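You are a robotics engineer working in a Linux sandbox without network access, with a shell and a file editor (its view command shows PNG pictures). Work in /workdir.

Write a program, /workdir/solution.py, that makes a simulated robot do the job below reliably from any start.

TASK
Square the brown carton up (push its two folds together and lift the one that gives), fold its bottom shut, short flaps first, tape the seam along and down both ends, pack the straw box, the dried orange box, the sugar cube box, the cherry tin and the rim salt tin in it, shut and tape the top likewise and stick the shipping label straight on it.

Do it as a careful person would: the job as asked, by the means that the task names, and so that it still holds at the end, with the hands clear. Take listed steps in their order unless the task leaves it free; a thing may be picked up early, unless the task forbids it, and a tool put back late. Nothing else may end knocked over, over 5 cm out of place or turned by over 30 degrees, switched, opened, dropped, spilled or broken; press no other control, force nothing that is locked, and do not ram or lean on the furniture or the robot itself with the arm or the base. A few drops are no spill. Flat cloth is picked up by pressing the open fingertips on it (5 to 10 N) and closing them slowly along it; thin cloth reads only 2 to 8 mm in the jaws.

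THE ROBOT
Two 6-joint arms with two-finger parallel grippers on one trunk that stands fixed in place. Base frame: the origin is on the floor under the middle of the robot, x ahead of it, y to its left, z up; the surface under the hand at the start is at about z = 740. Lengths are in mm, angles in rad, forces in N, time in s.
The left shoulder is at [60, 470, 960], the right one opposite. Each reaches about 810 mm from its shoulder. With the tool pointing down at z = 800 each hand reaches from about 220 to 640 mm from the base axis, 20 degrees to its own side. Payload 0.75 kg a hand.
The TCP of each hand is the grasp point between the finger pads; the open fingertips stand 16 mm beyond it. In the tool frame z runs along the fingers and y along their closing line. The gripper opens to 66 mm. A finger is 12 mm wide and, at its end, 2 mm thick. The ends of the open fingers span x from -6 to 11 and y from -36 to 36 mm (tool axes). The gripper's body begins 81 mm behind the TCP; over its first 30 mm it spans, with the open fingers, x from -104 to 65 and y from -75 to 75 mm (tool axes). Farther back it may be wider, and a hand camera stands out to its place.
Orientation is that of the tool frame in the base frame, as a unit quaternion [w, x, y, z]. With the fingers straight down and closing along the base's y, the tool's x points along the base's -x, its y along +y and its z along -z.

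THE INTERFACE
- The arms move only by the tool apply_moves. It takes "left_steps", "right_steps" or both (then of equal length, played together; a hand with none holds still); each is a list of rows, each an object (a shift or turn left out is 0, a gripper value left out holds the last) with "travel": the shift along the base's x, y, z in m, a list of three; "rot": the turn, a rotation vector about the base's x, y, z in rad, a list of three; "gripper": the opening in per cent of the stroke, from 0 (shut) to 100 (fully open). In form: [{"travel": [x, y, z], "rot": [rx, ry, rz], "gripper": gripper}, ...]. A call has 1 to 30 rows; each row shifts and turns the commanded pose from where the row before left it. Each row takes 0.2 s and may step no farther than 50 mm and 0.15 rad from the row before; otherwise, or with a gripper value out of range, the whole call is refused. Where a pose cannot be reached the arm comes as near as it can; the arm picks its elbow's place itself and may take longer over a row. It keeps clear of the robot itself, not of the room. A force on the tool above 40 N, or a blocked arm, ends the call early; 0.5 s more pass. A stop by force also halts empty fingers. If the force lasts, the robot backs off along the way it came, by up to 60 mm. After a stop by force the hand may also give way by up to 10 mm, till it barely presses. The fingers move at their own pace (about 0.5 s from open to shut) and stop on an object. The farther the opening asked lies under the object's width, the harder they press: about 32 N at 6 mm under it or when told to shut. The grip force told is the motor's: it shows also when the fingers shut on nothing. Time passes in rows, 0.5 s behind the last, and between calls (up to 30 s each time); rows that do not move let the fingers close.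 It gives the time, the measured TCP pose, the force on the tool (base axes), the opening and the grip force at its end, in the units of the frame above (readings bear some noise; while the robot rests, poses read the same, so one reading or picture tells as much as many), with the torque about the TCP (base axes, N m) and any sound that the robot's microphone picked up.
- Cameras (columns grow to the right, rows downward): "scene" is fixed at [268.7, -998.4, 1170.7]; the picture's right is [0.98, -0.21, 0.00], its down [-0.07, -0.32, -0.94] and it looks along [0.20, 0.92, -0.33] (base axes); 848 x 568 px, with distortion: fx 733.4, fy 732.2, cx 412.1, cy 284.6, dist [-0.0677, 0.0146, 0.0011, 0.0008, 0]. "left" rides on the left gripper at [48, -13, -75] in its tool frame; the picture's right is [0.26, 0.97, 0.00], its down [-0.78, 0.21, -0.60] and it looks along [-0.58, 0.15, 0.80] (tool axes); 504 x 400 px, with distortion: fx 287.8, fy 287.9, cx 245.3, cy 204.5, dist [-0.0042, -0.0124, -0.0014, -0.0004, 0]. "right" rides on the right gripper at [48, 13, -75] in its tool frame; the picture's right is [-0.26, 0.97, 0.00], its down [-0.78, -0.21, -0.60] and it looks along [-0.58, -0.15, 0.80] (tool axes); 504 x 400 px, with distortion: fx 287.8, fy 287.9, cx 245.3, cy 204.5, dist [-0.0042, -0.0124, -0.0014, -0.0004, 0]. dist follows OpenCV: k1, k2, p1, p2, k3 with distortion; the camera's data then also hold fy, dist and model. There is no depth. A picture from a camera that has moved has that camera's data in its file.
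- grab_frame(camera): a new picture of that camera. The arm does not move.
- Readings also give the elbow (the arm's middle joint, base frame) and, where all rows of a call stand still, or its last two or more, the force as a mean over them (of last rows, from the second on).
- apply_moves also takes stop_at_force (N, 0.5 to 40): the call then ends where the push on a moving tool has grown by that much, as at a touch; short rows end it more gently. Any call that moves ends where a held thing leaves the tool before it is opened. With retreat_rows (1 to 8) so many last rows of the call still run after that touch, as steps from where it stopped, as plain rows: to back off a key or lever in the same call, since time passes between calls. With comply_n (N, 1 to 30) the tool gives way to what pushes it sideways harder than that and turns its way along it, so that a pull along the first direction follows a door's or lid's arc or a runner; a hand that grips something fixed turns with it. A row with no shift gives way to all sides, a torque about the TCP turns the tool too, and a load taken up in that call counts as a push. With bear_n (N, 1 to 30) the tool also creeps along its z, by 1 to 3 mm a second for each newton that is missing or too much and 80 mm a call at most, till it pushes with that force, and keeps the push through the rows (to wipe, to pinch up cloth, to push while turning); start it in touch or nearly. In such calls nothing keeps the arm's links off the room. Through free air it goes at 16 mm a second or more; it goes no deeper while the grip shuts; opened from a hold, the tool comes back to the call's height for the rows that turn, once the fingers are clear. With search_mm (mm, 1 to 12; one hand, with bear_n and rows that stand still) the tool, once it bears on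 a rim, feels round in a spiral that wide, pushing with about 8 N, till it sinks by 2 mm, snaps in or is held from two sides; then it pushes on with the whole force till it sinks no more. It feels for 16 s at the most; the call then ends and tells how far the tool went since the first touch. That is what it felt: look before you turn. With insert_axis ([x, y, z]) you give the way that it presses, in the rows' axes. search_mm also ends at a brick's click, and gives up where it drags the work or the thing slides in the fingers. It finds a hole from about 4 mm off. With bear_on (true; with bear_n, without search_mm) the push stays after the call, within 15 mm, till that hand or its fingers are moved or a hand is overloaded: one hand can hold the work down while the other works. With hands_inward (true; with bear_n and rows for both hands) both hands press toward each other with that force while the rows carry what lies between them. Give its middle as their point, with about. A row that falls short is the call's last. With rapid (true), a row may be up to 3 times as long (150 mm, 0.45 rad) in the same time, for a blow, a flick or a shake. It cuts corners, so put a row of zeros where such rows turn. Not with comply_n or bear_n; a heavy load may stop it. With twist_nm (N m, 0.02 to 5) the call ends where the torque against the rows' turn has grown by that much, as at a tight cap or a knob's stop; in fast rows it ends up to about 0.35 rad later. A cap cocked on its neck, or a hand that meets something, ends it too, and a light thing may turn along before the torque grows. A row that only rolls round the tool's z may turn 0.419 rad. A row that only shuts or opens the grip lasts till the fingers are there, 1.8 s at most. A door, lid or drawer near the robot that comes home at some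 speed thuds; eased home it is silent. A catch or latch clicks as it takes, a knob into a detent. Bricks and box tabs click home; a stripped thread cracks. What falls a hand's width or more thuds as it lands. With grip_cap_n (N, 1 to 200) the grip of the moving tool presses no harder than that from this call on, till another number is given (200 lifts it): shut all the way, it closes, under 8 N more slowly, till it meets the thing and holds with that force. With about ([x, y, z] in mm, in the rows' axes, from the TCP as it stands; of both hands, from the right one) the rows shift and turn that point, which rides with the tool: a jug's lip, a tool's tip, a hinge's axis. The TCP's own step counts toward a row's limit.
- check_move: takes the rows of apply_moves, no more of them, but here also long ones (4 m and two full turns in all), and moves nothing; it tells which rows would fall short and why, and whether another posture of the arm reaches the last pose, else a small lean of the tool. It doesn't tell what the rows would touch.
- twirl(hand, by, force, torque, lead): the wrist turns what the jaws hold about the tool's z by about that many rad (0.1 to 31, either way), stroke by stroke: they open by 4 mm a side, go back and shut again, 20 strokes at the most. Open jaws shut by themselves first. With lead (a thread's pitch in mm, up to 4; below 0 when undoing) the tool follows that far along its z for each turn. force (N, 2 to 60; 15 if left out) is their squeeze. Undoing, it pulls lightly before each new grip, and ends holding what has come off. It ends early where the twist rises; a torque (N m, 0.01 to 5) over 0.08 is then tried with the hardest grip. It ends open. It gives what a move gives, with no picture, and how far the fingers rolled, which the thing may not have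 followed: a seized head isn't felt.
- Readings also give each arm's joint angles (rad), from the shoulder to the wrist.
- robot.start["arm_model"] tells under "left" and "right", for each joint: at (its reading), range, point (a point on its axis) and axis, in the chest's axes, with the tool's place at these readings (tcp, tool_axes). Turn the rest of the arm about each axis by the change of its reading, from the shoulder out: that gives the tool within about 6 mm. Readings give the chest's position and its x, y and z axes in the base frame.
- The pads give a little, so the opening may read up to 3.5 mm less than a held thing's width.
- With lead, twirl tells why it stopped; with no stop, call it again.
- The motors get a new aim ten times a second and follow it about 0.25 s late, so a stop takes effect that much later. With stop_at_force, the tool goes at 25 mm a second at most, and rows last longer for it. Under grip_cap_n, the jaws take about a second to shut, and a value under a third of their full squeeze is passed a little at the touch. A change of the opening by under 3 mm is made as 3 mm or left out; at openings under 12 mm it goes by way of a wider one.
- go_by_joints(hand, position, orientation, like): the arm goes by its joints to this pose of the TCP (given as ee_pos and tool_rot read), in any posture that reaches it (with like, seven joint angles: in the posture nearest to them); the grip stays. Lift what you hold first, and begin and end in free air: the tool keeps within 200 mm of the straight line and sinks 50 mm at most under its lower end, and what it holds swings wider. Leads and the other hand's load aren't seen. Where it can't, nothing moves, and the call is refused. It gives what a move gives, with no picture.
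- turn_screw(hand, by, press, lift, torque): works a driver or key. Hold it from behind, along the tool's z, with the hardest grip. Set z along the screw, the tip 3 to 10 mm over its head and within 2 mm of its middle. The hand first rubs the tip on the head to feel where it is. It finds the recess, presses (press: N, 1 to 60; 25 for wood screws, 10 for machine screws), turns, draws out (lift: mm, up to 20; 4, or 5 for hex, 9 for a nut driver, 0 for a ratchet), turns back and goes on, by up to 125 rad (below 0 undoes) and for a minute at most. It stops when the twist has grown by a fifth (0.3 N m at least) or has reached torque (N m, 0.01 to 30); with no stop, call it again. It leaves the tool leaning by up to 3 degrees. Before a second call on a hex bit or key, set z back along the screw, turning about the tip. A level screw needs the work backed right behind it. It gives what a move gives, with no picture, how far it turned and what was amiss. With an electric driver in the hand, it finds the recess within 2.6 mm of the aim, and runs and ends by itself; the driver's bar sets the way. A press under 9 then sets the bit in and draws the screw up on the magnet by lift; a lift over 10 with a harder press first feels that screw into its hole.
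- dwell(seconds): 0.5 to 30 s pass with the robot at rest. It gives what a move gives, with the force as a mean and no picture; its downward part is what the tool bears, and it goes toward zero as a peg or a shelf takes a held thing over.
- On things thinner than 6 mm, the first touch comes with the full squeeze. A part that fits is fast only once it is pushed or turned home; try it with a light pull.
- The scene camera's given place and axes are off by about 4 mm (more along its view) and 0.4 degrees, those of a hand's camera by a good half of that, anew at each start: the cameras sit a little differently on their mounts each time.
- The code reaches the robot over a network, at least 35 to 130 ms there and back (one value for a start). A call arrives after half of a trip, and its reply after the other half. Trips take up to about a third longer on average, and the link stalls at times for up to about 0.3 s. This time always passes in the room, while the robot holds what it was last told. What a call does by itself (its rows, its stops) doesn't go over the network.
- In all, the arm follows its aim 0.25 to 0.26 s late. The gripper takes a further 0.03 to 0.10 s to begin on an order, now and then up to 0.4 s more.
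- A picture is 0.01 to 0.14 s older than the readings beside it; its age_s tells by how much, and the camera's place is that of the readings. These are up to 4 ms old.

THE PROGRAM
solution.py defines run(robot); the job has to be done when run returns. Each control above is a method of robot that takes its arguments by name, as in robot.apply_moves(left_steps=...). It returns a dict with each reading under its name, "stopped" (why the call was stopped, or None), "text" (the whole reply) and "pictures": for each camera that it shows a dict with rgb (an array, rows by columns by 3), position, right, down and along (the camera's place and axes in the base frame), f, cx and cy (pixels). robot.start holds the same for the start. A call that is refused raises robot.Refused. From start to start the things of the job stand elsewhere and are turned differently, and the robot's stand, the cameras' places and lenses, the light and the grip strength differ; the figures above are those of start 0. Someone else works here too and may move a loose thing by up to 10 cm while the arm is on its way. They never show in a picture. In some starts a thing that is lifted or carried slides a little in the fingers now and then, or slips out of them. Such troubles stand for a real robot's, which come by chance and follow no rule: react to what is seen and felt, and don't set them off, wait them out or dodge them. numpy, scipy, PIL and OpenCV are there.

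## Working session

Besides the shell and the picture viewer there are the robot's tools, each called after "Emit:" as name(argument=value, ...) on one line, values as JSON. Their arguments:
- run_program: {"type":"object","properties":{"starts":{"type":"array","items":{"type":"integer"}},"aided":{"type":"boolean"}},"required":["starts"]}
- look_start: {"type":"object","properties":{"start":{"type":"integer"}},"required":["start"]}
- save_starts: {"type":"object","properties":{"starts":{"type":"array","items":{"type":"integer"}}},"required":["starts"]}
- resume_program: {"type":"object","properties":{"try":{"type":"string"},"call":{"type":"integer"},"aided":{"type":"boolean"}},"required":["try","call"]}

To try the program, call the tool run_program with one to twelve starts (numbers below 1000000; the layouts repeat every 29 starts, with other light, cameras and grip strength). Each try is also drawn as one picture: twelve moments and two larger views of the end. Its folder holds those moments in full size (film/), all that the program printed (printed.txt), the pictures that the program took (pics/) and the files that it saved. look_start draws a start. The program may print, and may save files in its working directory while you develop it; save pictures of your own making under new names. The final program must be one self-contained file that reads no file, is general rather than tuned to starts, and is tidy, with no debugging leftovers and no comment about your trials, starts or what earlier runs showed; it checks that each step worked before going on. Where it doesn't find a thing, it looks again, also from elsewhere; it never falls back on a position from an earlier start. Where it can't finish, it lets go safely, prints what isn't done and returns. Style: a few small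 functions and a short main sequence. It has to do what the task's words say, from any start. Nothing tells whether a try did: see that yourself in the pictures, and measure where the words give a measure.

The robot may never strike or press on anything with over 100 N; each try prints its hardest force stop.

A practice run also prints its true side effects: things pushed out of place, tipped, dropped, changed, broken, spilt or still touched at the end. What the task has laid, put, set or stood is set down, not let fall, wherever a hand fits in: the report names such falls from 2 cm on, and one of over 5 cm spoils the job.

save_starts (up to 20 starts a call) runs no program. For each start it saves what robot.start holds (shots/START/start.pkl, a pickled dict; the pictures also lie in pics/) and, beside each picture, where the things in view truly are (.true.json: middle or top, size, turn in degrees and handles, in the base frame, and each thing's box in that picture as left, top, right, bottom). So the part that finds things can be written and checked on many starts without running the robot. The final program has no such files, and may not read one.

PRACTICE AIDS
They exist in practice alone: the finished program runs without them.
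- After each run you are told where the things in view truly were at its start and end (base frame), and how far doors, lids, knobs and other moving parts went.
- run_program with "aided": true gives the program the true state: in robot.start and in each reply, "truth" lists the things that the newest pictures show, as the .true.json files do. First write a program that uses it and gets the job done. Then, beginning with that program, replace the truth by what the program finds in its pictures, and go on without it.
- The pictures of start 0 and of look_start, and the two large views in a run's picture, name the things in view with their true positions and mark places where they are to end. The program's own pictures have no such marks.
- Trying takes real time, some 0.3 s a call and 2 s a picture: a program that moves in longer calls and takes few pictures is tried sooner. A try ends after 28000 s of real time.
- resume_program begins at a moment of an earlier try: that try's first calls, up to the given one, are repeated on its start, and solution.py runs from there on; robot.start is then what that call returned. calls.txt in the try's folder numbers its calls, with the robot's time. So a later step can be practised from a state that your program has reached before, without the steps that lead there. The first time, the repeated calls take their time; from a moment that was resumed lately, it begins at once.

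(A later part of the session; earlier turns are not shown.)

```bash
cd /workdir && ls && cat core.py
```

```text
__pycache__
cal1.py
cal2.py
cal3.py
cal4.py
cal5.py
cal6.py
cal_006_start0.pkl
cal_006_start3.pkl
cols.py
comp.py
core.py
dev.py
ex.py
fake.py
ff.py
fing.py
g1.py
g2.py
gun.py
lay.py
lib.py
mont.py
pics
runs
sheet.py
shots
solution.py
sq2.py
start0
steps.py
t1.py
t2.py
v
vis.py
import cv2
import numpy as np
from scipy.ndimage import map_coordinates
from scipy.optimize import least_squares
from scipy.spatial.transform import Rotation

X, Y, Z = np.eye(3)
TABLE = 740.0


class Failed(Exception):
    """A step that could not be done."""


# ---------------------------------------------------------------- geometry

def vec(*values):
    return np.array(values, float)


def unit(v):
    return np.asarray(v, float) / np.linalg.norm(v)


def rot(vector):
    return cv2.Rodrigues(np.asarray(vector, float))[0]


def turn(axis, degrees):
    return rot(unit(axis) * np.radians(degrees))


def rotvec(matrix):
    return Rotation.from_matrix(matrix).as_rotvec()


def cos(degrees):
    return np.cos(np.radians(degrees))


def sin(degrees):
    return np.sin(np.radians(degrees))


def pose(position=(0, 0, 0), axes=np.eye(3)):
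    m = np.eye(4)
    m[:3, :3], m[:3, 3] = axes, position
    return m


def inverse(m):
    return pose(-m[:3, :3].T @ m[:3, 3], m[:3, :3].T)


def apply(m, points):
    return np.asarray(points, float) @ m[:3, :3].T + m[:3, 3]


def shifted(m, by):
    return pose(m[:3, 3] + by, m[:3, :3])


def axes_from(z, x=None, y=None):
    """Axes with the given z and with x (or y) as near as may be to the one given."""
    z = unit(z)
    y = unit(np.cross(z, x)) if x is not None else unit(y - z * (z @ y))
    return np.column_stack([np.cross(y, z), y, z])


def between(a, b, t):
    return pose(a[:3, 3] + (b[:3, 3] - a[:3, 3]) * t, rot(rotvec(b[:3, :3] @ a[:3, :3].T) * t) @ a[:3, :3])


def gap(a, b):
    """Distance (mm) and angle (rad) between two poses."""
    return np.linalg.norm(a[:3, 3] - b[:3, 3]), np.linalg.norm(rotvec(b[:3, :3] @ a[:3, :3].T))


# ---------------------------------------------------------------- the arms

UPPER_ARM, FOREARM, HAND, CRANK = 305.94, 300.0, 199.7, 0.1974
LOW = vec(-3.054, -1.815, 0.035, -3.054, -1.833, -3.054)
HIGH = vec(3.054, 1.222, 3.107, 3.054, 2.199, 3.054)
SOFTNESS = vec(0.33, 0.33, 0.25, 0.7, 0.4, 3.0)     # of the joints, in degrees per N m
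STROKE = 66.0


class Arm:
    """Kinematics of one arm, the errors of its readings and what it was last told."""

    def __init__(self, name, side):
        self.name, self.side = name, side
        self.shoulder = vec(60, 470 * side, 960)
        self.camera = pose((48, -13 * side, -75), axes_from((-0.577, 0.154 * side, 0.802), x=(0.257 * side, 0.966, 0)))
        self.offset = np.zeros(6)       # true joint angles less the read ones
        self.mount = np.zeros(6)        # the camera's true place on the hand less the given one
        self.tip = np.zeros(3)          # the fingers' true place on the hand less the given one
        self.bias = np.zeros(6)         # learned part of how far the joints trail everywhere
        self.trim = np.zeros(6)         # and in the present posture
        self.slack = np.zeros(6)        # which way each joint last moved, -1 to 1
        self.load = np.zeros(3)         # the force that the tool is to exert
        self.adrift = False             # whether its command is known only roughly
        self.read = self.q = self.aim = None

    def chain(self, q):
        """Tool pose, and a point on and the direction of each joint's axis."""
        base = rot(-self.side * q[0] * Z)
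        elbow = self.shoulder + base @ rot(Y * (q[1] + CRANK)) @ Z * UPPER_ARM
        fore = base @ rot(Y * (q[1] + q[2]))
        wrist = elbow + fore[:, 2] * FOREARM
        rolled = fore @ rot(-self.side * q[3] * Z)
        tool = rolled @ rot(Y * q[4]) @ rot(-self.side * q[5] * Z)
        points = np.array([self.shoulder, self.shoulder, elbow, wrist, wrist, wrist])
        axes = np.array([-self.side * Z, base[:, 1], base[:, 1],
                         -self.side * fore[:, 2], rolled[:, 1], -self.side * tool[:, 2]])
        return pose(wrist + tool[:, 2] * HAND, tool), points, axes

    def nominal(self, q):
        return self.chain(q)[0]

    def forward(self, q):
        return self.nominal(q) @ pose(self.tip)

    def solutions(self, tool, margin=0.08):
        """The elbow-up joint angles that give this tool pose, within the joints' ranges."""
        w = apply(tool, -self.tip - Z * HAND) - self.shoulder
        d = np.linalg.norm(w)
        if not 120 < d < UPPER_ARM + FOREARM - 3:
            return []
        heading, slope = np.arctan2(w[1], w[0]), np.arctan2(np.hypot(w[0], w[1]), w[2])
        upper = slope - np.arccos((UPPER_ARM ** 2 + d * d - FOREARM ** 2) / (2 * UPPER_ARM * d)) - CRANK
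        fore = slope + np.arccos((FOREARM ** 2 + d * d - UPPER_ARM ** 2) / (2 * FOREARM * d))
        m = (rot(heading * Z) @ rot(fore * Y)).T @ tool[:3, :3]
        found = []
        for s in (1, -1):
            q = vec(-self.side * heading, upper, fore - upper, -self.side * np.arctan2(s * m[1, 2], s * m[0, 2]),
                    s * np.arccos(np.clip(m[2, 2], -1, 1)), -self.side * np.arctan2(s * m[2, 1], -s * m[2, 0]))
            if (q - self.offset > LOW + margin).all() and (q - self.offset < HIGH - margin).all():
                found.append(q)
        return found

    def solve(self, tool, near):
        found = self.solutions(tool)
        if not found:
            raise Failed(f"the {self.name} arm cannot reach {np.round(tool[:3, 3])}")
        return min(found, key=lambda q: np.abs(q - near).sum())

    def weight_torques(self, q):
        """Torque (N m) of the arm's own weight about the shoulder and the elbow."""
        tool, (shoulder, _, elbow, wrist, _, _), axes = self.chain(q)
        ahead = np.cross(axes[1], Z) * 9.81e-3
        hand, fore = wrist + tool[:3, 2] * 75, (elbow + wrist) / 2
        return (ahead @ (0.56 * (elbow - shoulder) + 0.75 * (fore - shoulder) + hand - shoulder),
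                ahead @ (0.75 * (fore - elbow) + hand - elbow))

    def true_joints(self, read):
        return read + self.offset + vec(0, np.radians(0.025) * (self.weight_torques(read)[0] - 6), 0, 0, 0, 0)

    def aim_for(self, q, slack):
        """The pose to command so that, after sag, friction and load, the joints truly stand at q."""
        shoulder, elbow = self.weight_torques(q)
        tool, points, axes = self.chain(q)
        wrist = axes @ np.cross(Z, tool[:3, 2])
        sag = vec(0, -0.18 * shoulder, -0.08 * elbow, -0.55 * wrist[3], -0.35 * wrist[4], 0)
        friction = vec(0.2, 0.44 + 0.08 * abs(shoulder), 0.45, 0.17, 0.21, 0.24)
        strain = SOFTNESS * (np.cross(axes, tool[:3, 3] - points) @ self.load) / 1000
        lead = np.radians(sag + friction * slack + strain) + self.bias + self.trim
        return self.nominal(2 * q - self.true_joints(q) + lead)

    @property
    def goal(self):
        """Where the tool is meant to be."""
        return self.forward(self.q)

    @property
    def tool(self):
        """Where the tool truly is."""
        return self.forward(self.true_joints(self.read))


class Rig:
    """Both arms and the cameras, in true coordinates."""

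    def __init__(self, robot):
        self.robot = robot
        self.left, self.right = self.arms = Arm("left", 1), Arm("right", -1)
        self.tones = {}
        self.take(robot.start)
        for arm in self.arms:
            self.jump(arm, parked(arm))

    def take(self, reply):
        if "left_ee_pos" in reply:
            self.reply = reply
            for arm in self.arms:
                arm.read = np.delete(reply[arm.name + "_joint angles"], 2).astype(float)
        return reply

    def call(self, control, **arguments):
        return self.take(getattr(self.robot, control)(**arguments))

    def jump(self, arm, q):
        """Go far by the robot's own planner, which also makes its command known."""
        arm.q, arm.slack, arm.trim = q, np.sign(q - arm.read), np.zeros(6)
        arm.aim, arm.adrift = arm.aim_for(q, arm.slack), False
        self.call("go_by_joints", hand=arm.name, position=arm.aim[:3, 3].tolist(), like=np.insert(q, 2, 0).tolist(),
                  orientation=np.roll(Rotation.from_matrix(arm.aim[:3, :3]).as_quat(), 1).tolist())

    def resync(self, arm):
        arm.q, arm.slack, arm.trim, arm.load = arm.true_joints(arm.read), np.zeros(6), np.zeros(6), np.zeros(3)
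        arm.aim, arm.adrift = arm.aim_for(arm.q, arm.slack), True

    def width(self, arm):
        return self.reply[arm.name + "_grip_width"]

    def force(self, arm):
        return np.array(self.reply[arm.name + "_force"], float)

    def look(self, arm=None):
        """A new picture from a hand's camera, or from the scene's."""
        name = arm.name if arm else "scene"
        view = View(self.call("grab_frame", camera=name)["pictures"][name], arm)
        self.tones.setdefault(name, view.balance(self.tones.get(name)))
        return view

    def play(self, tracks, grips=None, loads=None, **options):
        """Run through lists of joint angles, one row each, easing into the loads. True unless it was stopped."""
        count = max(len(track) for track in tracks.values())
        for first in range(0, count, 30):
            steps = {}
            for arm, track in tracks.items():
                rows = steps[arm.name + "_steps"] = []
                for i in range(first, min(first + 30, count)):
                    q = track[min(i, len(track) - 1)]
                    arm.slack = np.clip(arm.slack + (q - arm.q) / 0.004, -1, 1)
                    arm.trim = arm.trim * np.exp(-np.abs(q - arm.q) / 0.1)
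                    if loads and arm in loads:
                        arm.load = arm.load + (loads[arm] - arm.load) / (count - i)
                    aim = arm.aim_for(q, arm.slack)
                    distance, angle = gap(arm.aim, aim)
                    aim = between(arm.aim, aim, min(1, 49.5 / max(distance, 1), 0.149 / max(angle, 0.01)))
                    rows.append({"travel": ((aim[:3, 3] - arm.aim[:3, 3]) / 1000).tolist(),
                                 "rot": rotvec(aim[:3, :3] @ arm.aim[:3, :3].T).tolist()})
                    if grips and arm in grips:
                        rows[-1]["gripper"] = float(np.clip(100 * grips[arm] / STROKE, 0, 100))
                    arm.q, arm.aim = q, aim
            reply = self.call("apply_moves", **steps, **options)
            if reply["stopped"] or "out of reach" in reply["text"]:
                for arm in tracks:
                    self.resync(arm)
                return False
        return True

    def move(self, ways, speed=120, grips=None, **options):
        """Move the tools in straight lines through their lists of poses, in step with each other."""
        tracks = {arm: [arm.q] for arm in ways}
        for poses in zip(*ways.values()):
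            starts = [arm.forward(tracks[arm][-1]) for arm in ways]
            longest = max(max(d, 330 * a) for d, a in map(gap, starts, poses))
            count = max(1, int(np.ceil(longest / (0.2 * speed))))
            for arm, start, end in zip(ways, starts, poses):
                for i in range(count):
                    tracks[arm].append(arm.solve(between(start, end, (i + 1) / count), tracks[arm][-1]))
        return self.play({arm: track[1:] for arm, track in tracks.items()}, grips, **options)

    def go(self, arm, *poses, grip=None, **options):
        return self.move({arm: poses}, grips=None if grip is None else {arm: grip}, **options)

    def swing(self, targets, grips=None, speed=190):
        """Move to the given joint angles through joint space."""
        tracks = {}
        for arm, q in targets.items():
            if arm.adrift or q[4] * arm.q[4] < 0.03:
                self.jump(arm, q)
            fine = [arm.forward(arm.q + (q - arm.q) * t) for t in np.linspace(0, 1, 13)]
            longest = 12 * max(max(d, 330 * a) for d, a in map(gap, fine, fine[1:]))
            count = int(max(longest, 200 * np.abs(q - arm.q).max()) / (0.2 * speed)) + 1
            tracks[arm] = [arm.q + (q - arm.q) * (i + 1) / count for i in range(count)]
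        return self.play(tracks, grips)

    def grip(self, arm, width, **options):
        return self.play({arm: [arm.q]}, {arm: width}, **options)

    def bear(self, loads, rows=4):
        """Where the tools stand, come to exert these forces."""
        return self.play({arm: [arm.q] * rows for arm in loads}, loads=loads)

    def settle(self, *arms, within=1.2):
        """In free air, take out what the joints still trail."""
        for _ in range(3):
            late = [arm for arm in arms if gap(arm.tool, arm.goal)[0] > within]
            if not late:
                return
            for arm in late:
                error = arm.q - arm.true_joints(arm.read)
                off = np.abs(error) > 0.0015
                arm.bias = arm.bias + 0.1 * error
                arm.trim = arm.trim + off * np.where(error * arm.slack > 0, 0.8, 0.4) * error
                arm.slack = np.where(off, np.sign(error), arm.slack)
            self.play({arm: [arm.q] for arm in late})


# ---------------------------------------------------------------- pictures

CARD_WARMTH = 0.35      # log(red / blue) of the carton, above the table's


class View:
    """A picture, with the true place of the camera that took it."""

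    def __init__(self, picture, arm=None):
        self.rgb, self.arm = picture["rgb"], arm
        self.matrix = np.array([[picture["f"], 0, picture["cx"]], [0, picture["fy"], picture["cy"]], [0, 0, 1]])
        self.dist = np.array(picture["dist"], float)
        self.pose = pose(picture["position"], axes_from(picture["along"], x=picture["right"]))
        if arm:
            self.read = arm.read
            self.on_hand = inverse(arm.nominal(arm.read)) @ self.pose
            self.place()
        smooth = cv2.GaussianBlur(self.rgb.astype(np.float32), (0, 0), 0.7) + 4
        red, green, blue = np.log(smooth).transpose(2, 0, 1)
        self.warm, self.green, self.bright = red - blue, green - (red + blue) / 2, smooth.max(2)

    def place(self):
        """Work out a hand camera's true pose from what is known of its arm's errors."""
        arm = self.arm
        self.mounted = pose(self.on_hand[:3, 3] + arm.mount[:3], rot(arm.mount[3:]) @ self.on_hand[:3, :3])
        self.tool = arm.forward(arm.true_joints(self.read))
        self.pose = self.tool @ self.mounted

    def balance(self, tone=None):
        """Make the colours relative to the table's; without a guess at its tone, find it beside the carton's."""
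        grid = np.stack(np.meshgrid(np.arange(280, 660, 5.0), np.arange(-480, 520, 5.0), [TABLE]), -1).reshape(-1, 3)
        warm, green, bright = (self.sample(image, grid) for image in (self.warm, self.green, self.bright))
        lit = (bright > 60) & (np.abs(green) < 0.13)
        if tone is None:
            levels = np.arange(-0.2, 1.0, 0.01)
            table, card = ((np.abs(warm[lit, None] - levels - d) < 0.05).sum(0) for d in (0, CARD_WARMTH))
            tone = vec(levels[np.argmax(table * (card + 0.1 * lit.sum()))], 0.02)
        table = lit & (np.abs(warm - tone[0]) < 0.09)
        if table.sum() > 150:
            tone = vec(np.median(warm[table]), np.median(green[table]))
        self.warm, self.green = self.warm - tone[0], self.green - tone[1]
        return tone

    def cardboard(self):
        """How much each pixel looks like the carton, and how much like the table."""
        plain = ramp(np.abs(self.green - 0.01), 0.17, 0.1)
        warm = ramp(self.warm, 0.02, CARD_WARMTH - 0.02)
        return (warm * plain * ramp(self.warm, 0.72, 0.58) * ramp(self.bright, 28, 42),
                (1 - warm) * ramp(self.bright, 45, 60))

    def project(self, points, camera=None):
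        camera = self.pose if camera is None else camera
        c = (np.asarray(points, float) - camera[:3, 3]) @ camera[:3, :3]
        depth = np.maximum(c[..., 2], 5)
        x, y = c[..., 0] / depth, c[..., 1] / depth
        k1, k2, p1, p2, k3 = self.dist
        r2 = np.minimum(x * x + y * y, 1.6)
        scale = 1 + r2 * (k1 + r2 * (k2 + r2 * k3))
        u = x * scale + 2 * p1 * x * y + p2 * (r2 + 2 * x * x)
        v = y * scale + p1 * (r2 + 2 * y * y) + 2 * p2 * x * y
        return np.stack([u, v], -1) * self.matrix[[0, 1], [0, 1]] + self.matrix[:2, 2]

    def sample(self, image, points, outside=0):
        uv = self.project(points)
        return map_coordinates(image, [uv[..., 1], uv[..., 0]], order=1, cval=outside)

    def on_level(self, pixels, z):
        flat = cv2.undistortPoints(np.asarray(pixels, float).reshape(-1, 1, 2), self.matrix, self.dist).reshape(-1, 2)
        rays = np.c_[flat, np.ones(len(flat))] @ self.pose[:3, :3].T
        return self.pose[:3, 3] + rays * ((z - self.pose[2, 3]) / rays[:, 2:])


# ---------------------------------------------------------------- fitting shapes to pictures

CUBE = np.array([[i, j, k] for i in (-0.5, 0.5) for j in (-0.5, 0.5) for k in (-0.5, 0.5)])


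def block(centre, size, axes=np.eye(3)):
    return np.asarray(centre, float) + (CUBE * size) @ axes.T


def ramp(image, low, high):
    return np.clip((image - low) / (high - low), 0, 1)


def hulls(view, parts, camera=None):
    """The picture of convex parts: their corners' pixels, the order round each, and the mask of all."""
    pixels = view.project(parts, camera)
    rings = [cv2.convexHull(p.astype(np.float32), returnPoints=False)[:, 0] for p in pixels]
    mask = np.zeros(view.bright.shape, np.uint8)
    for p, ring in zip(pixels, rings):
        cv2.fillConvexPoly(mask, np.round(p[ring] * 8).astype(np.int32), 1, shift=3)
    return pixels, rings, cv2.morphologyEx(mask, cv2.MORPH_CLOSE, np.ones((5, 5), np.uint8))


def spots(parts, marks):
    """Points on edges, each given as part, corner, next corner and share of the way."""
    part, first, second = marks[:, :3].astype(int).T
    return parts[part, first] * (1 - marks[:, 3:]) + parts[part, second] * marks[:, 3:]


def outline(view, parts, camera=None, spacing=6):
    """Marks along the parts' common outline, with their pixels and outward normals."""
    pixels, rings, mask = hulls(view, parts, camera)
    marks, normals = [(0, 0, 0, 0)], [(0, 0)]
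    for part, (p, ring) in enumerate(zip(pixels, rings)):
        for i, j in zip(ring, np.roll(ring, -1)):
            edge = p[j] - p[i]
            length = np.linalg.norm(edge)
            if 0.5 * spacing < length < 2000:
                normal = vec(edge[1], -edge[0]) / length
                count = max(1, int(length / spacing))
                marks += [(part, i, j, (k + 0.5) / count) for k in range(count)]
                normals += [normal * np.sign(normal @ (p[i] - p.mean(0)))] * count
    marks, normals = np.array(marks, float)[1:], np.array(normals, float)[1:]
    at = view.project(spots(parts, marks), camera)
    beyond = at + 2 * normals
    keep = map_coordinates(mask, [beyond[:, 1], beyond[:, 0]], order=0, cval=1) == 0
    return marks[keep], at[keep], normals[keep]


def find_steps(inside, outside, at, normals, reach):
    """Along each normal, the pixel where 'inside' gives way to 'outside', and whether there is one."""
    along = np.arange(-reach - 3, reach + 3.1, 0.5)
    line = at[:, None] + normals[:, None] * along[None, :, None]
    ins, outs = (map_coordinates(image, [line[..., 1], line[..., 0]], order=1) for image in (inside, outside))
    ins, outs = (np.lib.stride_tricks.sliding_window_view(a, 13, axis=1) for a in (ins, outs))
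    score = ins[..., :5].mean(2) * outs[..., 8:].mean(2)
    best = np.argmax(score * (1 - 0.2 * np.abs(along[6:-6]) / reach), 1)
    rows = np.arange(len(at))
    share = ins[rows, best] / (ins[rows, best] + outs[rows, best] + 1e-3)
    return score[rows, best] > 0.5, at + normals * (along[best + 6] + (share.sum(1) - 6.5) / 2)[:, None]


def fit(views, build, start, sigma, reaches, colours, spacing=6):
    """Adjust the numbers of a shape, build(numbers), until its outline lies on the pictures' edges.

    Returns the numbers and the share of the outline's visible marks that found their edge."""
    numbers, images = np.array(start, float), [colours(view) for view in views]
    for reach in reaches:
        parts, matches, seen = build(numbers), [], 0
        for view, (inside, outside) in zip(views, images):
            marks, at, normals = outline(view, parts, spacing=spacing)
            if len(marks):
                found, edge = find_steps(inside, outside, at, normals, reach)
                matches.append((view, marks[found], edge[found], normals[found]))
                seen += (map_coordinates(inside + outside, [at[:, 1], at[:, 0]], order=0) > 0.5).sum()

        def misses(x):
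            shape = build(x)
            return np.concatenate([((view.project(spots(shape, marks)) - edge) * normals).sum(1)
                                   for view, marks, edge, normals in matches] + [(x - start) / sigma])

        numbers = least_squares(misses, numbers, loss="soft_l1", f_scale=max(0.5, reach / 8),
                                x_scale=sigma, max_nfev=8).x
    return numbers, (np.abs(misses(numbers)[:-len(numbers)]) < 1.5).sum() / max(seen, 25)


# ---------------------------------------------------------------- the carton's shape

LENGTH, WIDTH, BOARD, FLAP = 240.0, 170.0, 3.6, 86.0
HINGE_HEIGHTS = 51.0, 47.0      # of the long and the short flaps, from the walls' middle


def carton_parts(square, bottom=(0, 0, 0, 0), top=(0, 0, 0, 0)):
    """Walls and flaps round the carton's middle: x along it, y across it, z to its top.

    square is the angle at the folds; the flaps' angles go front, right, back, left, and 90 is shut."""
    across = vec(-cos(square), sin(square), 0) * WIDTH / 2
    corners = [X * LENGTH / 2 - across, -X * LENGTH / 2 - across, -X * LENGTH / 2 + across, X * LENGTH / 2 + across]
    parts = []
    for i in range(4):
        first, second = corners[i], corners[(i + 1) % 4]
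        span, along, height = np.linalg.norm(second - first), unit(second - first), HINGE_HEIGHTS[i % 2]
        inward = vec(along[1], -along[0], 0)
        middle = (first + second - inward * BOARD) / 2
        parts.append(block(middle, (span, BOARD, 2 * height), np.column_stack([along, inward, Z])))
        for end, angle in ((-Z, bottom[i]), (Z, top[i])):
            out, face = end * cos(angle) + inward * sin(angle), inward * cos(angle) - end * sin(angle)
            parts.append(block(middle + end * height + out * FLAP / 2, (span - 4, BOARD, FLAP),
                               np.column_stack([along, face, out])))
    return np.array(parts)


def on_table(x, y, heading, z=0):
    return pose((x, y, TABLE + z), turn(Z, heading))


LYING = np.column_stack([Y, Z, X])      # the carton on its front wall, its top away from the robot
FLAT = apply(pose(Z * (BOARD + WIDTH / 2 * sin(2)), LYING), carton_parts(2))
FINGERTIPS = np.array([[(x, side * (STROKE / 2 + y), z)
                        for z, xs, ys in ((16, (-1.2, 8.6), (0, 1.5)), (-6, (-7, 12.9), (1, 11.7)))
                        for x in xs for y in ys] for side in (1, -1)])


# ---------------------------------------------------------------- finding the flat carton, and calibrating on it

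def find_flat_carton(views):
    """x, y and heading of the rectangle that holds the most cardboard, with the least round it."""
    xs, ys = np.arange(60, 900, 5.0), np.arange(-520, 560, 5.0)
    grid = np.stack([*np.meshgrid(xs, ys, indexing="ij"), np.full((len(xs), len(ys)), TABLE + 10)], -1)
    evidence = np.clip(sum(view.sample(np.subtract(*view.cardboard()), grid) for view in views), -1, 1)
    patch = np.stack([*np.meshgrid(*[np.arange(-280, 281, 5.0)] * 2, indexing="ij"), np.zeros((113, 113))], -1)
    best = (0, None)
    for heading in range(-45, 46, 3):
        local = np.abs(patch @ turn(Z, heading))
        beyond = np.maximum(local[..., 0] - HINGE_HEIGHTS[0] - FLAP, local[..., 1] - (LENGTH + WIDTH) / 2)
        kernel = (beyond < 0) - 1.0 * ((beyond >= 0) & (beyond < 30))
        score = cv2.filter2D(evidence, -1, kernel / (beyond < 0).sum(), borderType=cv2.BORDER_CONSTANT)
        i, j = np.unravel_index(score.argmax(), score.shape)
        best = max(best, (score[i, j], (xs[i], ys[j], heading)), key=lambda entry: entry[0])
    return np.array(best[1]) if best[0] > 0.6 else None


def fit_fingers(arm, views):
    """Find the camera's place on the hand from where the open fingertips show."""
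    for reach in (18, 8, 4, 3):
        matches = []
        for view in views:
            view.place()
            marks, at, normals = outline(view, FINGERTIPS, view.mounted, spacing=4)
            light = ramp(view.bright / np.percentile(view.bright[:150], 70), 0.35, 0.8)
            found, edge = find_steps(1 - light, light, at, normals, reach)
            found &= spots(FINGERTIPS, marks)[:, 2] > -4
            matches.append((view, spots(FINGERTIPS, marks[found]), edge[found], normals[found]))

        def misses(x):
            return np.concatenate([((view.project(points, shifted(view.mounted, x - arm.mount[:3])) - edge) * normals)
                                   .sum(1) for view, points, edge, normals in matches] + [x / 2.5])

        arm.mount[:3] = least_squares(misses, arm.mount[:3], loss="soft_l1", f_scale=0.5).x


def fit_arms(arms, views, place):
    """Find the errors of the arms' readings, and the flat carton's place, from pictures of it."""
    spread = np.r_[np.radians([1, 0.7, 0.7, 2, 2, 2, 0.25, 0.25, 0.25]), 1.5, 1.5, 1.5]
    sigma, start = np.r_[100, 100, 20, spread, spread], np.r_[place, np.zeros(24)]
    numbers, images = start, [view.cardboard() for view in views]

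    def adopt(x):
        for arm, errors in zip(arms, x[3:].reshape(2, -1)):
            arm.offset, arm.mount[3:], arm.tip = np.split(errors, (6, 9))
        for view in views:
            view.place()
        return apply(on_table(*x[:3]), FLAT)

    for reach in (36, 24, 12, 6, 3, 3):
        parts, matches = adopt(numbers), []
        for view, (inside, outside) in zip(views, images):
            marks, at, normals = outline(view, parts, spacing=9)
            found, edge = find_steps(inside, outside, at, normals, reach)
            matches.append((view, marks[found], edge[found], normals[found]))

        def misses(x):
            shape = adopt(x)
            return np.concatenate([((view.project(spots(shape, marks)) - edge) * normals).sum(1)
                                   for view, marks, edge, normals in matches] + [2 * (x - start) / sigma])

        numbers = least_squares(misses, numbers, loss="soft_l1", f_scale=max(0.5, reach / 8),
                                x_scale=sigma, max_nfev=5).x
    left = np.abs(misses(numbers)[:-len(numbers)])
    return numbers[:3], (left < 1.5).sum() / len(views)


DOWN = turn(Y, 180)


def viewpoint(arm, eye, target, down):
    """The tool pose that puts the camera at eye, with target above the picture's middle."""
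    axes = axes_from(np.subtract(target, eye), y=np.asarray(down, float)) @ turn(X, -10)
    return pose(eye, axes) @ inverse(arm.camera)


def parked(arm):
    return arm.solve(pose((290, 440 * arm.side, 1100), turn(Z, -20 * arm.side) @ DOWN), vec(0, 0, 1.5, 0, 1.5, 0))


def park(rig, *arms):
    rig.swing({arm: parked(arm) for arm in arms}, {arm: STROKE for arm in arms})


def varied_postures(arm, target, count):
    """Joint angles that show the target to the arm's camera and differ as much as may be."""
    chance, found = np.random.default_rng(0), []
    for _ in range(1500):
        eye = chance.uniform((220, -60, 1040), (480, 430, 1260)) * (1, arm.side, 1)
        tool = viewpoint(arm, eye, target, turn(Z, chance.uniform(-180, 180)) @ X)
        if tool[2, 3] > 980 and tool[0, 3] < 500 and tool[2, 2] < -0.3:
            found += [q for q in arm.solutions(tool, 0.35) if q[4] > 0.35 and abs(q[3]) < 1.5 and abs(q[5]) < 2]
    found, chosen = np.array(found), [parked(arm)]
    for _ in range(count):
        apart = np.linalg.norm((found[:, None] - np.array(chosen)) * (3, 3, 2, 1, 1, 0.7), axis=2).min(1)
        chosen.append(found[apart.argmax()])
    return sorted(chosen[1:], key=lambda q: q[5])


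def survey(rig):
    """Find the flat carton and calibrate both arms on it. Returns its x, y and heading, and the pictures."""
    views, place = [], None
    for across in (0, 150, -150):
        for arm in rig.arms:
            tool = viewpoint(arm, (330, 170 * arm.side + across, 1230), (440, across, TABLE), X)
            for q in arm.solutions(tool)[:1]:
                rig.swing({arm: q})
                views.append(rig.look(arm))
                park(rig, arm)
        place = find_flat_carton(views)
        if place is not None:
            break
    else:
        raise Failed("the flat carton was not found")
    for arm in rig.arms:
        for q in varied_postures(arm, vec(*place[:2], TABLE), 8):
            rig.swing({arm: q})
            views.append(rig.look(arm))
        park(rig, arm)
        fit_fingers(arm, [view for view in views if view.arm is arm])
    place, matched = fit_arms(rig.arms, views, place)
    if matched < 35:
        raise Failed("the arms could not be calibrated on the carton")
    for arm in rig.arms:
        arm.q = arm.true_joints(arm.q)
    return place, views
```

```bash
cd /workdir && cat steps.py && cat dev.py && cat solution.py
```

```text
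from core import *


# ---------------------------------------------------------------- squaring the carton and standing it up

def pusher(contact, push, lean, up=Z):
    """The fingers side by side, their tips at contact, leaning from -up towards push."""
    axes = axes_from(push * sin(lean) - up * cos(lean), x=push * cos(lean) + up * sin(lean))
    return pose(contact, axes) @ pose((-np.interp(lean, (80, 100), (8.6, -1.2)), 0, -16))


def level(degrees):
    return vec(cos(degrees), sin(degrees), 0)


def bearing(v):
    return np.degrees(np.arctan2(v[1], v[0]))


def at_left_fold(arm, fold, square, press, lift=0, lean=24):
    """The shut fingers against the left fold, or so much higher on the wall."""
    contact = apply(fold, (0, -press, lift + np.interp(square, (25, 45), (6, 9))))
    push = min(bearing(-fold[:3, 1]), bearing(contact - arm.shoulder) - 30)
    return pusher(contact, level(push), lean + np.interp(square, (60, 85), (0, 5)))


def at_right_fold(fold, square, press, hover=10):
    """One finger behind the right fold; the other is higher, and comes over the carton as that opens."""
    tilt, swivel = np.interp(square, (25, 45, 85, 120), (20, 30, 30, 22)), np.interp(square, (45, 85), (-90, -35))
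    below = STROKE * sin(tilt) - BOARD - hover
    corner = vec(0, -LENGTH - WIDTH * cos(square) - BOARD * sin(square), BOARD + WIDTH * sin(square))
    tip = corner + vec(0, press + below * min(cos(square) / sin(square), np.interp(square, (45, 65), (-0.2, 0.2))), -below)
    axes = turn(Z, swivel) @ turn(X, tilt) @ turn(Y, np.interp(square, (85, 120), (5, -20))) @ turn(X, 180)
    return fold @ pose(tip, axes) @ pose((1.2, -STROKE / 2, -16))


def both(rig, pairs, **options):
    return rig.move(dict(zip(rig.arms, zip(*pairs))), **options)


def stretch(arm, tool):
    return np.linalg.norm(apply(tool, -Z * HAND) - arm.shoulder)


def square_up(rig, flat):
    """Push the folds together, lifting the right one, and go so far past square that it springs back to it."""
    left, right = rig.arms

    def fold(square, slide):
        return flat @ pose(Y * ((LENGTH + WIDTH) / 2 - slide * np.interp(cos(square), (cos(85), cos(35)), (1, 0))))

    def hands(square, press):
        return at_left_fold(left, fold(square, slide), square, press), at_right_fold(fold(square, slide), square, press)

    slide = min(range(40, 171, 10), key=lambda by: max(stretch(left, at_left_fold(left, fold(85, by), 85, 0)),
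                                                       stretch(right, at_right_fold(fold(85, by), 135, 0))))
    start, end, wide = fold(2, 0), fold(85, slide), hands(2, -7)
    inside = at_left_fold(left, start, 2, 15, 12), shifted(wide[1], Z * 15)
    rig.swing({arm: arm.solve(shifted(tool, Z * 120), arm.q) for arm, tool in zip(rig.arms, inside)}, {left: 0})
    both(rig, [inside])
    rig.go(left, at_left_fold(left, start, 2, -16, 12), at_left_fold(left, start, 2, -8, 9), speed=40)
    rig.settle(left, right)
    both(rig, [wide], speed=50)
    both(rig, [hands(*stage) for stage in ((2, 8), (6, 25), (10, 25))], speed=25); rig.angles('10')
    both(rig, [hands(square, 25) for square in (15, 20, 25)], speed=40); rig.angles('25')
    both(rig, [hands(a, np.interp(a, (25, 45), (25, 3))) for a in range(30, 86, 5)], speed=70); rig.angles('85')
    rig.go(right, at_right_fold(end, 85, 2, -7), speed=40); rig.angles('held'); rig.show('', right)
    rig.go(left, at_left_fold(left, end, 85, -7, 4), at_left_fold(left, end, 85, 0, 45, 44), speed=60); rig.angles('left up')
    both(rig, [(at_left_fold(left, end, a, 50 * cos(a) - 2, 45, 44), at_right_fold(end, a, 3, -7))
               for a in range(90, 106, 5)], speed=50); rig.angles('105'); rig.show()
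    rig.go(left, shifted(left.goal, flat[:3, 1] * 130 + Z * 100)); rig.angles('left off')
    for r in ((110,115,120),(125,130,135)):
        rig.go(right, *(at_right_fold(end, a, 0, -7) for a in r), speed=70); rig.angles(str(r[-1])); rig.show('', right)
    rig.call('dwell', seconds=10)
    rig.go(right, *(at_right_fold(end, a, -2, -3) for a in range(130, 89, -5)), speed=70); rig.angles('90')
    rig.go(right, at_right_fold(end, 90, -10, 60), speed=40); rig.angles('free')
    return end @ pose((0, -LENGTH / 2, BOARD + WIDTH / 2), LYING)


def on_wall(carton, normal, up, lean, gap=0, at=(0, 0, 0)):
    """The open fingertips on the wall with this outward normal, the hand leaning towards up (carton's axes)."""
    reach = abs(normal @ vec(LENGTH, WIDTH, 0)) / 2 + BOARD + gap
    return carton @ pusher(normal * reach + at, -normal, lean, up)


def squeeze(carton, normal, force, arms):
    return {arm: carton[:3, :3] @ normal * -arm.side * force for arm in arms}


def stand_up(rig, lying, upright):
    """Take the lying carton by its short walls and stand it on its top flaps."""
    def hands(carton, gap=0):
        return [on_wall(carton, X * arm.side, Y * cos(60) - Z * sin(60), 60, gap, Y * 36) for arm in rig.arms]

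    wide = hands(lying, 25)
    rig.swing({arm: arm.solve(shifted(tool, Z * 170), arm.q) for arm, tool in zip(rig.arms, wide)},
              {arm: STROKE for arm in rig.arms})
    both(rig, [wide, hands(lying, 10)])
    rig.settle(*rig.arms); rig.angles('near')
    both(rig, [hands(lying)], speed=30)
    rig.bear(squeeze(lying, X, 13, rig.arms)); rig.angles('grip'); rig.show()
    high = shifted(lying, Z * 95), shifted(upright, Z * 45)
    both(rig, [hands(high[0])], speed=80); rig.angles('lifted')
    for t in np.linspace(0, 1, 10)[1:]:
        both(rig, [hands(between(*high, t))], loads=squeeze(between(*high, t), X, 13, rig.arms)); rig.angles('turned'); rig.show(); rig.snap()
        if rig.truth['brown carton inside']['top'][2]<830 and t<.5: raise Failed('x')
    both(rig, [hands(shifted(upright, -Z * 2))], speed=50); rig.angles('down'); rig.show()
    rig.bear(squeeze(upright, X, 0, rig.arms))
    both(rig, [hands(upright, 25), hands(shifted(upright, Z * 170), 40)]); rig.angles('free')


def standing(x, y, heading, inverted=True):
    """The carton on its open top flaps, or on its shut bottom."""
    if inverted:
        return on_table(x, y, heading, HINGE_HEIGHTS[0] + FLAP) @ pose(axes=turn(Y, 90) @ LYING)
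    return on_table(x, y, heading, HINGE_HEIGHTS[0] + BOARD) @ pose(axes=turn(Z, 90))
import pickle,sys,os
from core import *
np.set_printoptions(suppress=True,linewidth=200,precision=2)
class DevRig(Rig):
    n=0; verbose=True
    def __init__(s,robot):
        s.truth={}; s.mem={}; s.states={}; super().__init__(robot)
    def take(s,r):
        s.seen=[]
        for t in r.get('truth') or []: s.truth[t['name']]=t; s.seen.append(t['name'])
        return super().take(r)
    def call(s,control,**k):
        r=super().call(control,**k); s.n+=1
        if control=='apply_moves':
            with open('load.pkl','ab') as f: pickle.dump([(a.name,a.q,a.true_joints(a.read),a.slack,s.force(a),np.array(r[a.name+'_wrist_torque'])) for a in s.arms],f)
        extra=[l for l in r['text'].split('\n') if not l.startswith(('stops so far','left_','right_','time_s','chest','left joints','right joints','pictures','truth'))]
        if extra and control!='grab_frame': print(f'  #{s.n} >>',extra)
        return r
    def show(s,tag='',*arms):
        for a in arms or s.arms:
            t,g=a.tool,a.goal
            print(f"#{s.n} {tag} {a.name[0]} p{np.round(t[:3,3]).astype(int)} e{np.round(t[:3,3]-g[:3,3],1)} er{np.round(np.degrees(rotvec(t[:3,:3]@g[:3,:3].T)),1)} F{np.round(s.force(a)).astype(int)} w{s.width(a)} q{np.round(a.read,1)}")
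    def snap(s,cam='scene',tag=''):
        cam=getattr(cam,'name',cam)
        r=s.call('grab_frame',camera=cam); p=r['pictures'][cam]; name=f'p_{s.n:03d}{tag}_{cam}'
        cv2.imwrite(name+'.png',p['rgb'][:,:,::-1])
        pickle.dump(dict(pic=p,truth=r.get('truth'),r={k:v for k,v in s.reply.items() if k not in('pictures','truth')},arms=s.arms,tones=s.tones),open(name+'.pkl','wb'))
        return p
    def look(s,arm=None,tag=''):
        name=arm.name if arm else 'scene'
        view=View(s.snap(name,tag),arm); s.tones.setdefault(name,view.balance(s.tones.get(name))); return view
    def angles(s,tag=''):
        t=s.truth; c=t.get('brown carton',{}); i=t.get('brown carton inside',{})
        short=lambda k:''.join(w[0] if w not in('back','bottom') else {'back':'k','bottom':'B'}[w] for w in k.split()[2:]).replace('tf','T').replace('Bf','B')
        print(f'#{s.n} {tag}','front' ,c.get('centre') if 'brown carton' in s.seen else None,c.get('yaw'),c.get('tilt'),'in',i.get('top'),i.get('yaw'),' '.join(f"{short(k)}={t[k]['now']:.{1 if 'wall' in k else 0}f}" for k in sorted(s.seen) if 'now' in t[k] and 'carton' in k and abs(t[k]['now'])>.9 and 'back wall' not in k))
    def mark(s,name):
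        d={k:v for k,v in s.__dict__.items() if k not in('robot','reply','states')}
        s.states[name]=pickle.dumps(d); pickle.dump(s.states,open('marks.pkl','wb')); print(f'== mark {name} at call {s.n}')
    @classmethod
    def resume(cls,robot,run,name):
        s=cls.__new__(cls); s.states=pickle.load(open(f'/workdir/runs/{run}/marks.pkl','rb'))
        s.__dict__.update(pickle.loads(s.states[name])); s.robot=robot
        for a in s.arms: a.adrift=getattr(a,'adrift',False); a.load=getattr(a,'load',np.zeros(3))
        s.take(robot.start); pickle.dump(s.states,open('marks.pkl','wb')); return s
DOWN=turn(Y,180)
def cal0(rig):
    rig.left.offset=np.radians([0.53,-0.1,0.1,-0.14,-2.0,0.3]); rig.left.mount=vec(3.8,1.4,-3.6,*np.radians([.19,-.43,0]))
    rig.right.offset=np.radians([1.48,0.0,-0.02,-3.08,-1.0,1.97]); rig.right.mount=vec(-1.9,-.2,2.5,*np.radians([-.25,-.15,0]))
    for a in rig.arms: rig.resync(a)
def viewpose(arm,eye,at,down):
    return pose(eye,axes_from(np.array(at,float)-eye,y=np.array(down,float)))@inverse(arm.camera)
def load(f):
    d=pickle.load(open(f,'rb')); cam=f.split('_')[-1][:-4]
    arm={'left':d['arms'][0],'right':d['arms'][1]}.get(cam); v=View(d['pic'],arm); v.d=d; v.balance(d.get('tones',{}).get(cam)); return v
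def ortho(v,frame,ur,vr,s=3,grid=20,gamma=.55):
    """picture of the xy plane of frame; x to the right, y up"""
    u=np.arange(ur[0],ur[1],1/s); w=np.arange(vr[1],vr[0],-1/s); U,V=np.meshgrid(u,w)
    uv=v.project(apply(frame,np.stack([U,V,0*U],-1))).astype(np.float32)
    im=cv2.remap(v.rgb[:,:,::-1],uv[...,0],uv[...,1],cv2.INTER_CUBIC); im=np.clip(255*(im/255.)**gamma,0,255).astype(np.uint8); o=im.copy()
    for a in range(int(np.ceil(ur[0]/grid))*grid,ur[1],grid):
        c=int((a-ur[0])*s); cv2.line(o,(c,0),(c,9999),(0,255,0),1); cv2.putText(im,str(a),(c+2,12),0,.4,(0,255,255),1)
    for a in range(int(np.ceil(vr[0]/grid))*grid,vr[1],grid):
        c=int((vr[1]-a)*s); cv2.line(o,(0,c),(9999,c),(0,255,0),1); cv2.putText(im,str(a),(2,c-2),0,.4,(0,255,255),1)
    return cv2.addWeighted(im,.75,o,.25,0)
import sys; sys.path.insert(0,'/workdir')
from dev import *
from steps import *
def run(robot):
    g=DevRig.resume(robot,'047_start0','square'); L,R=g.arms
    x,y,h=g.mem['place']; U=standing(x-10,y,0); g.mem['U']=U
    stand_up(g,g.mem['C0'],U); g.snap(); g.angles(); g.mark('stood')
```

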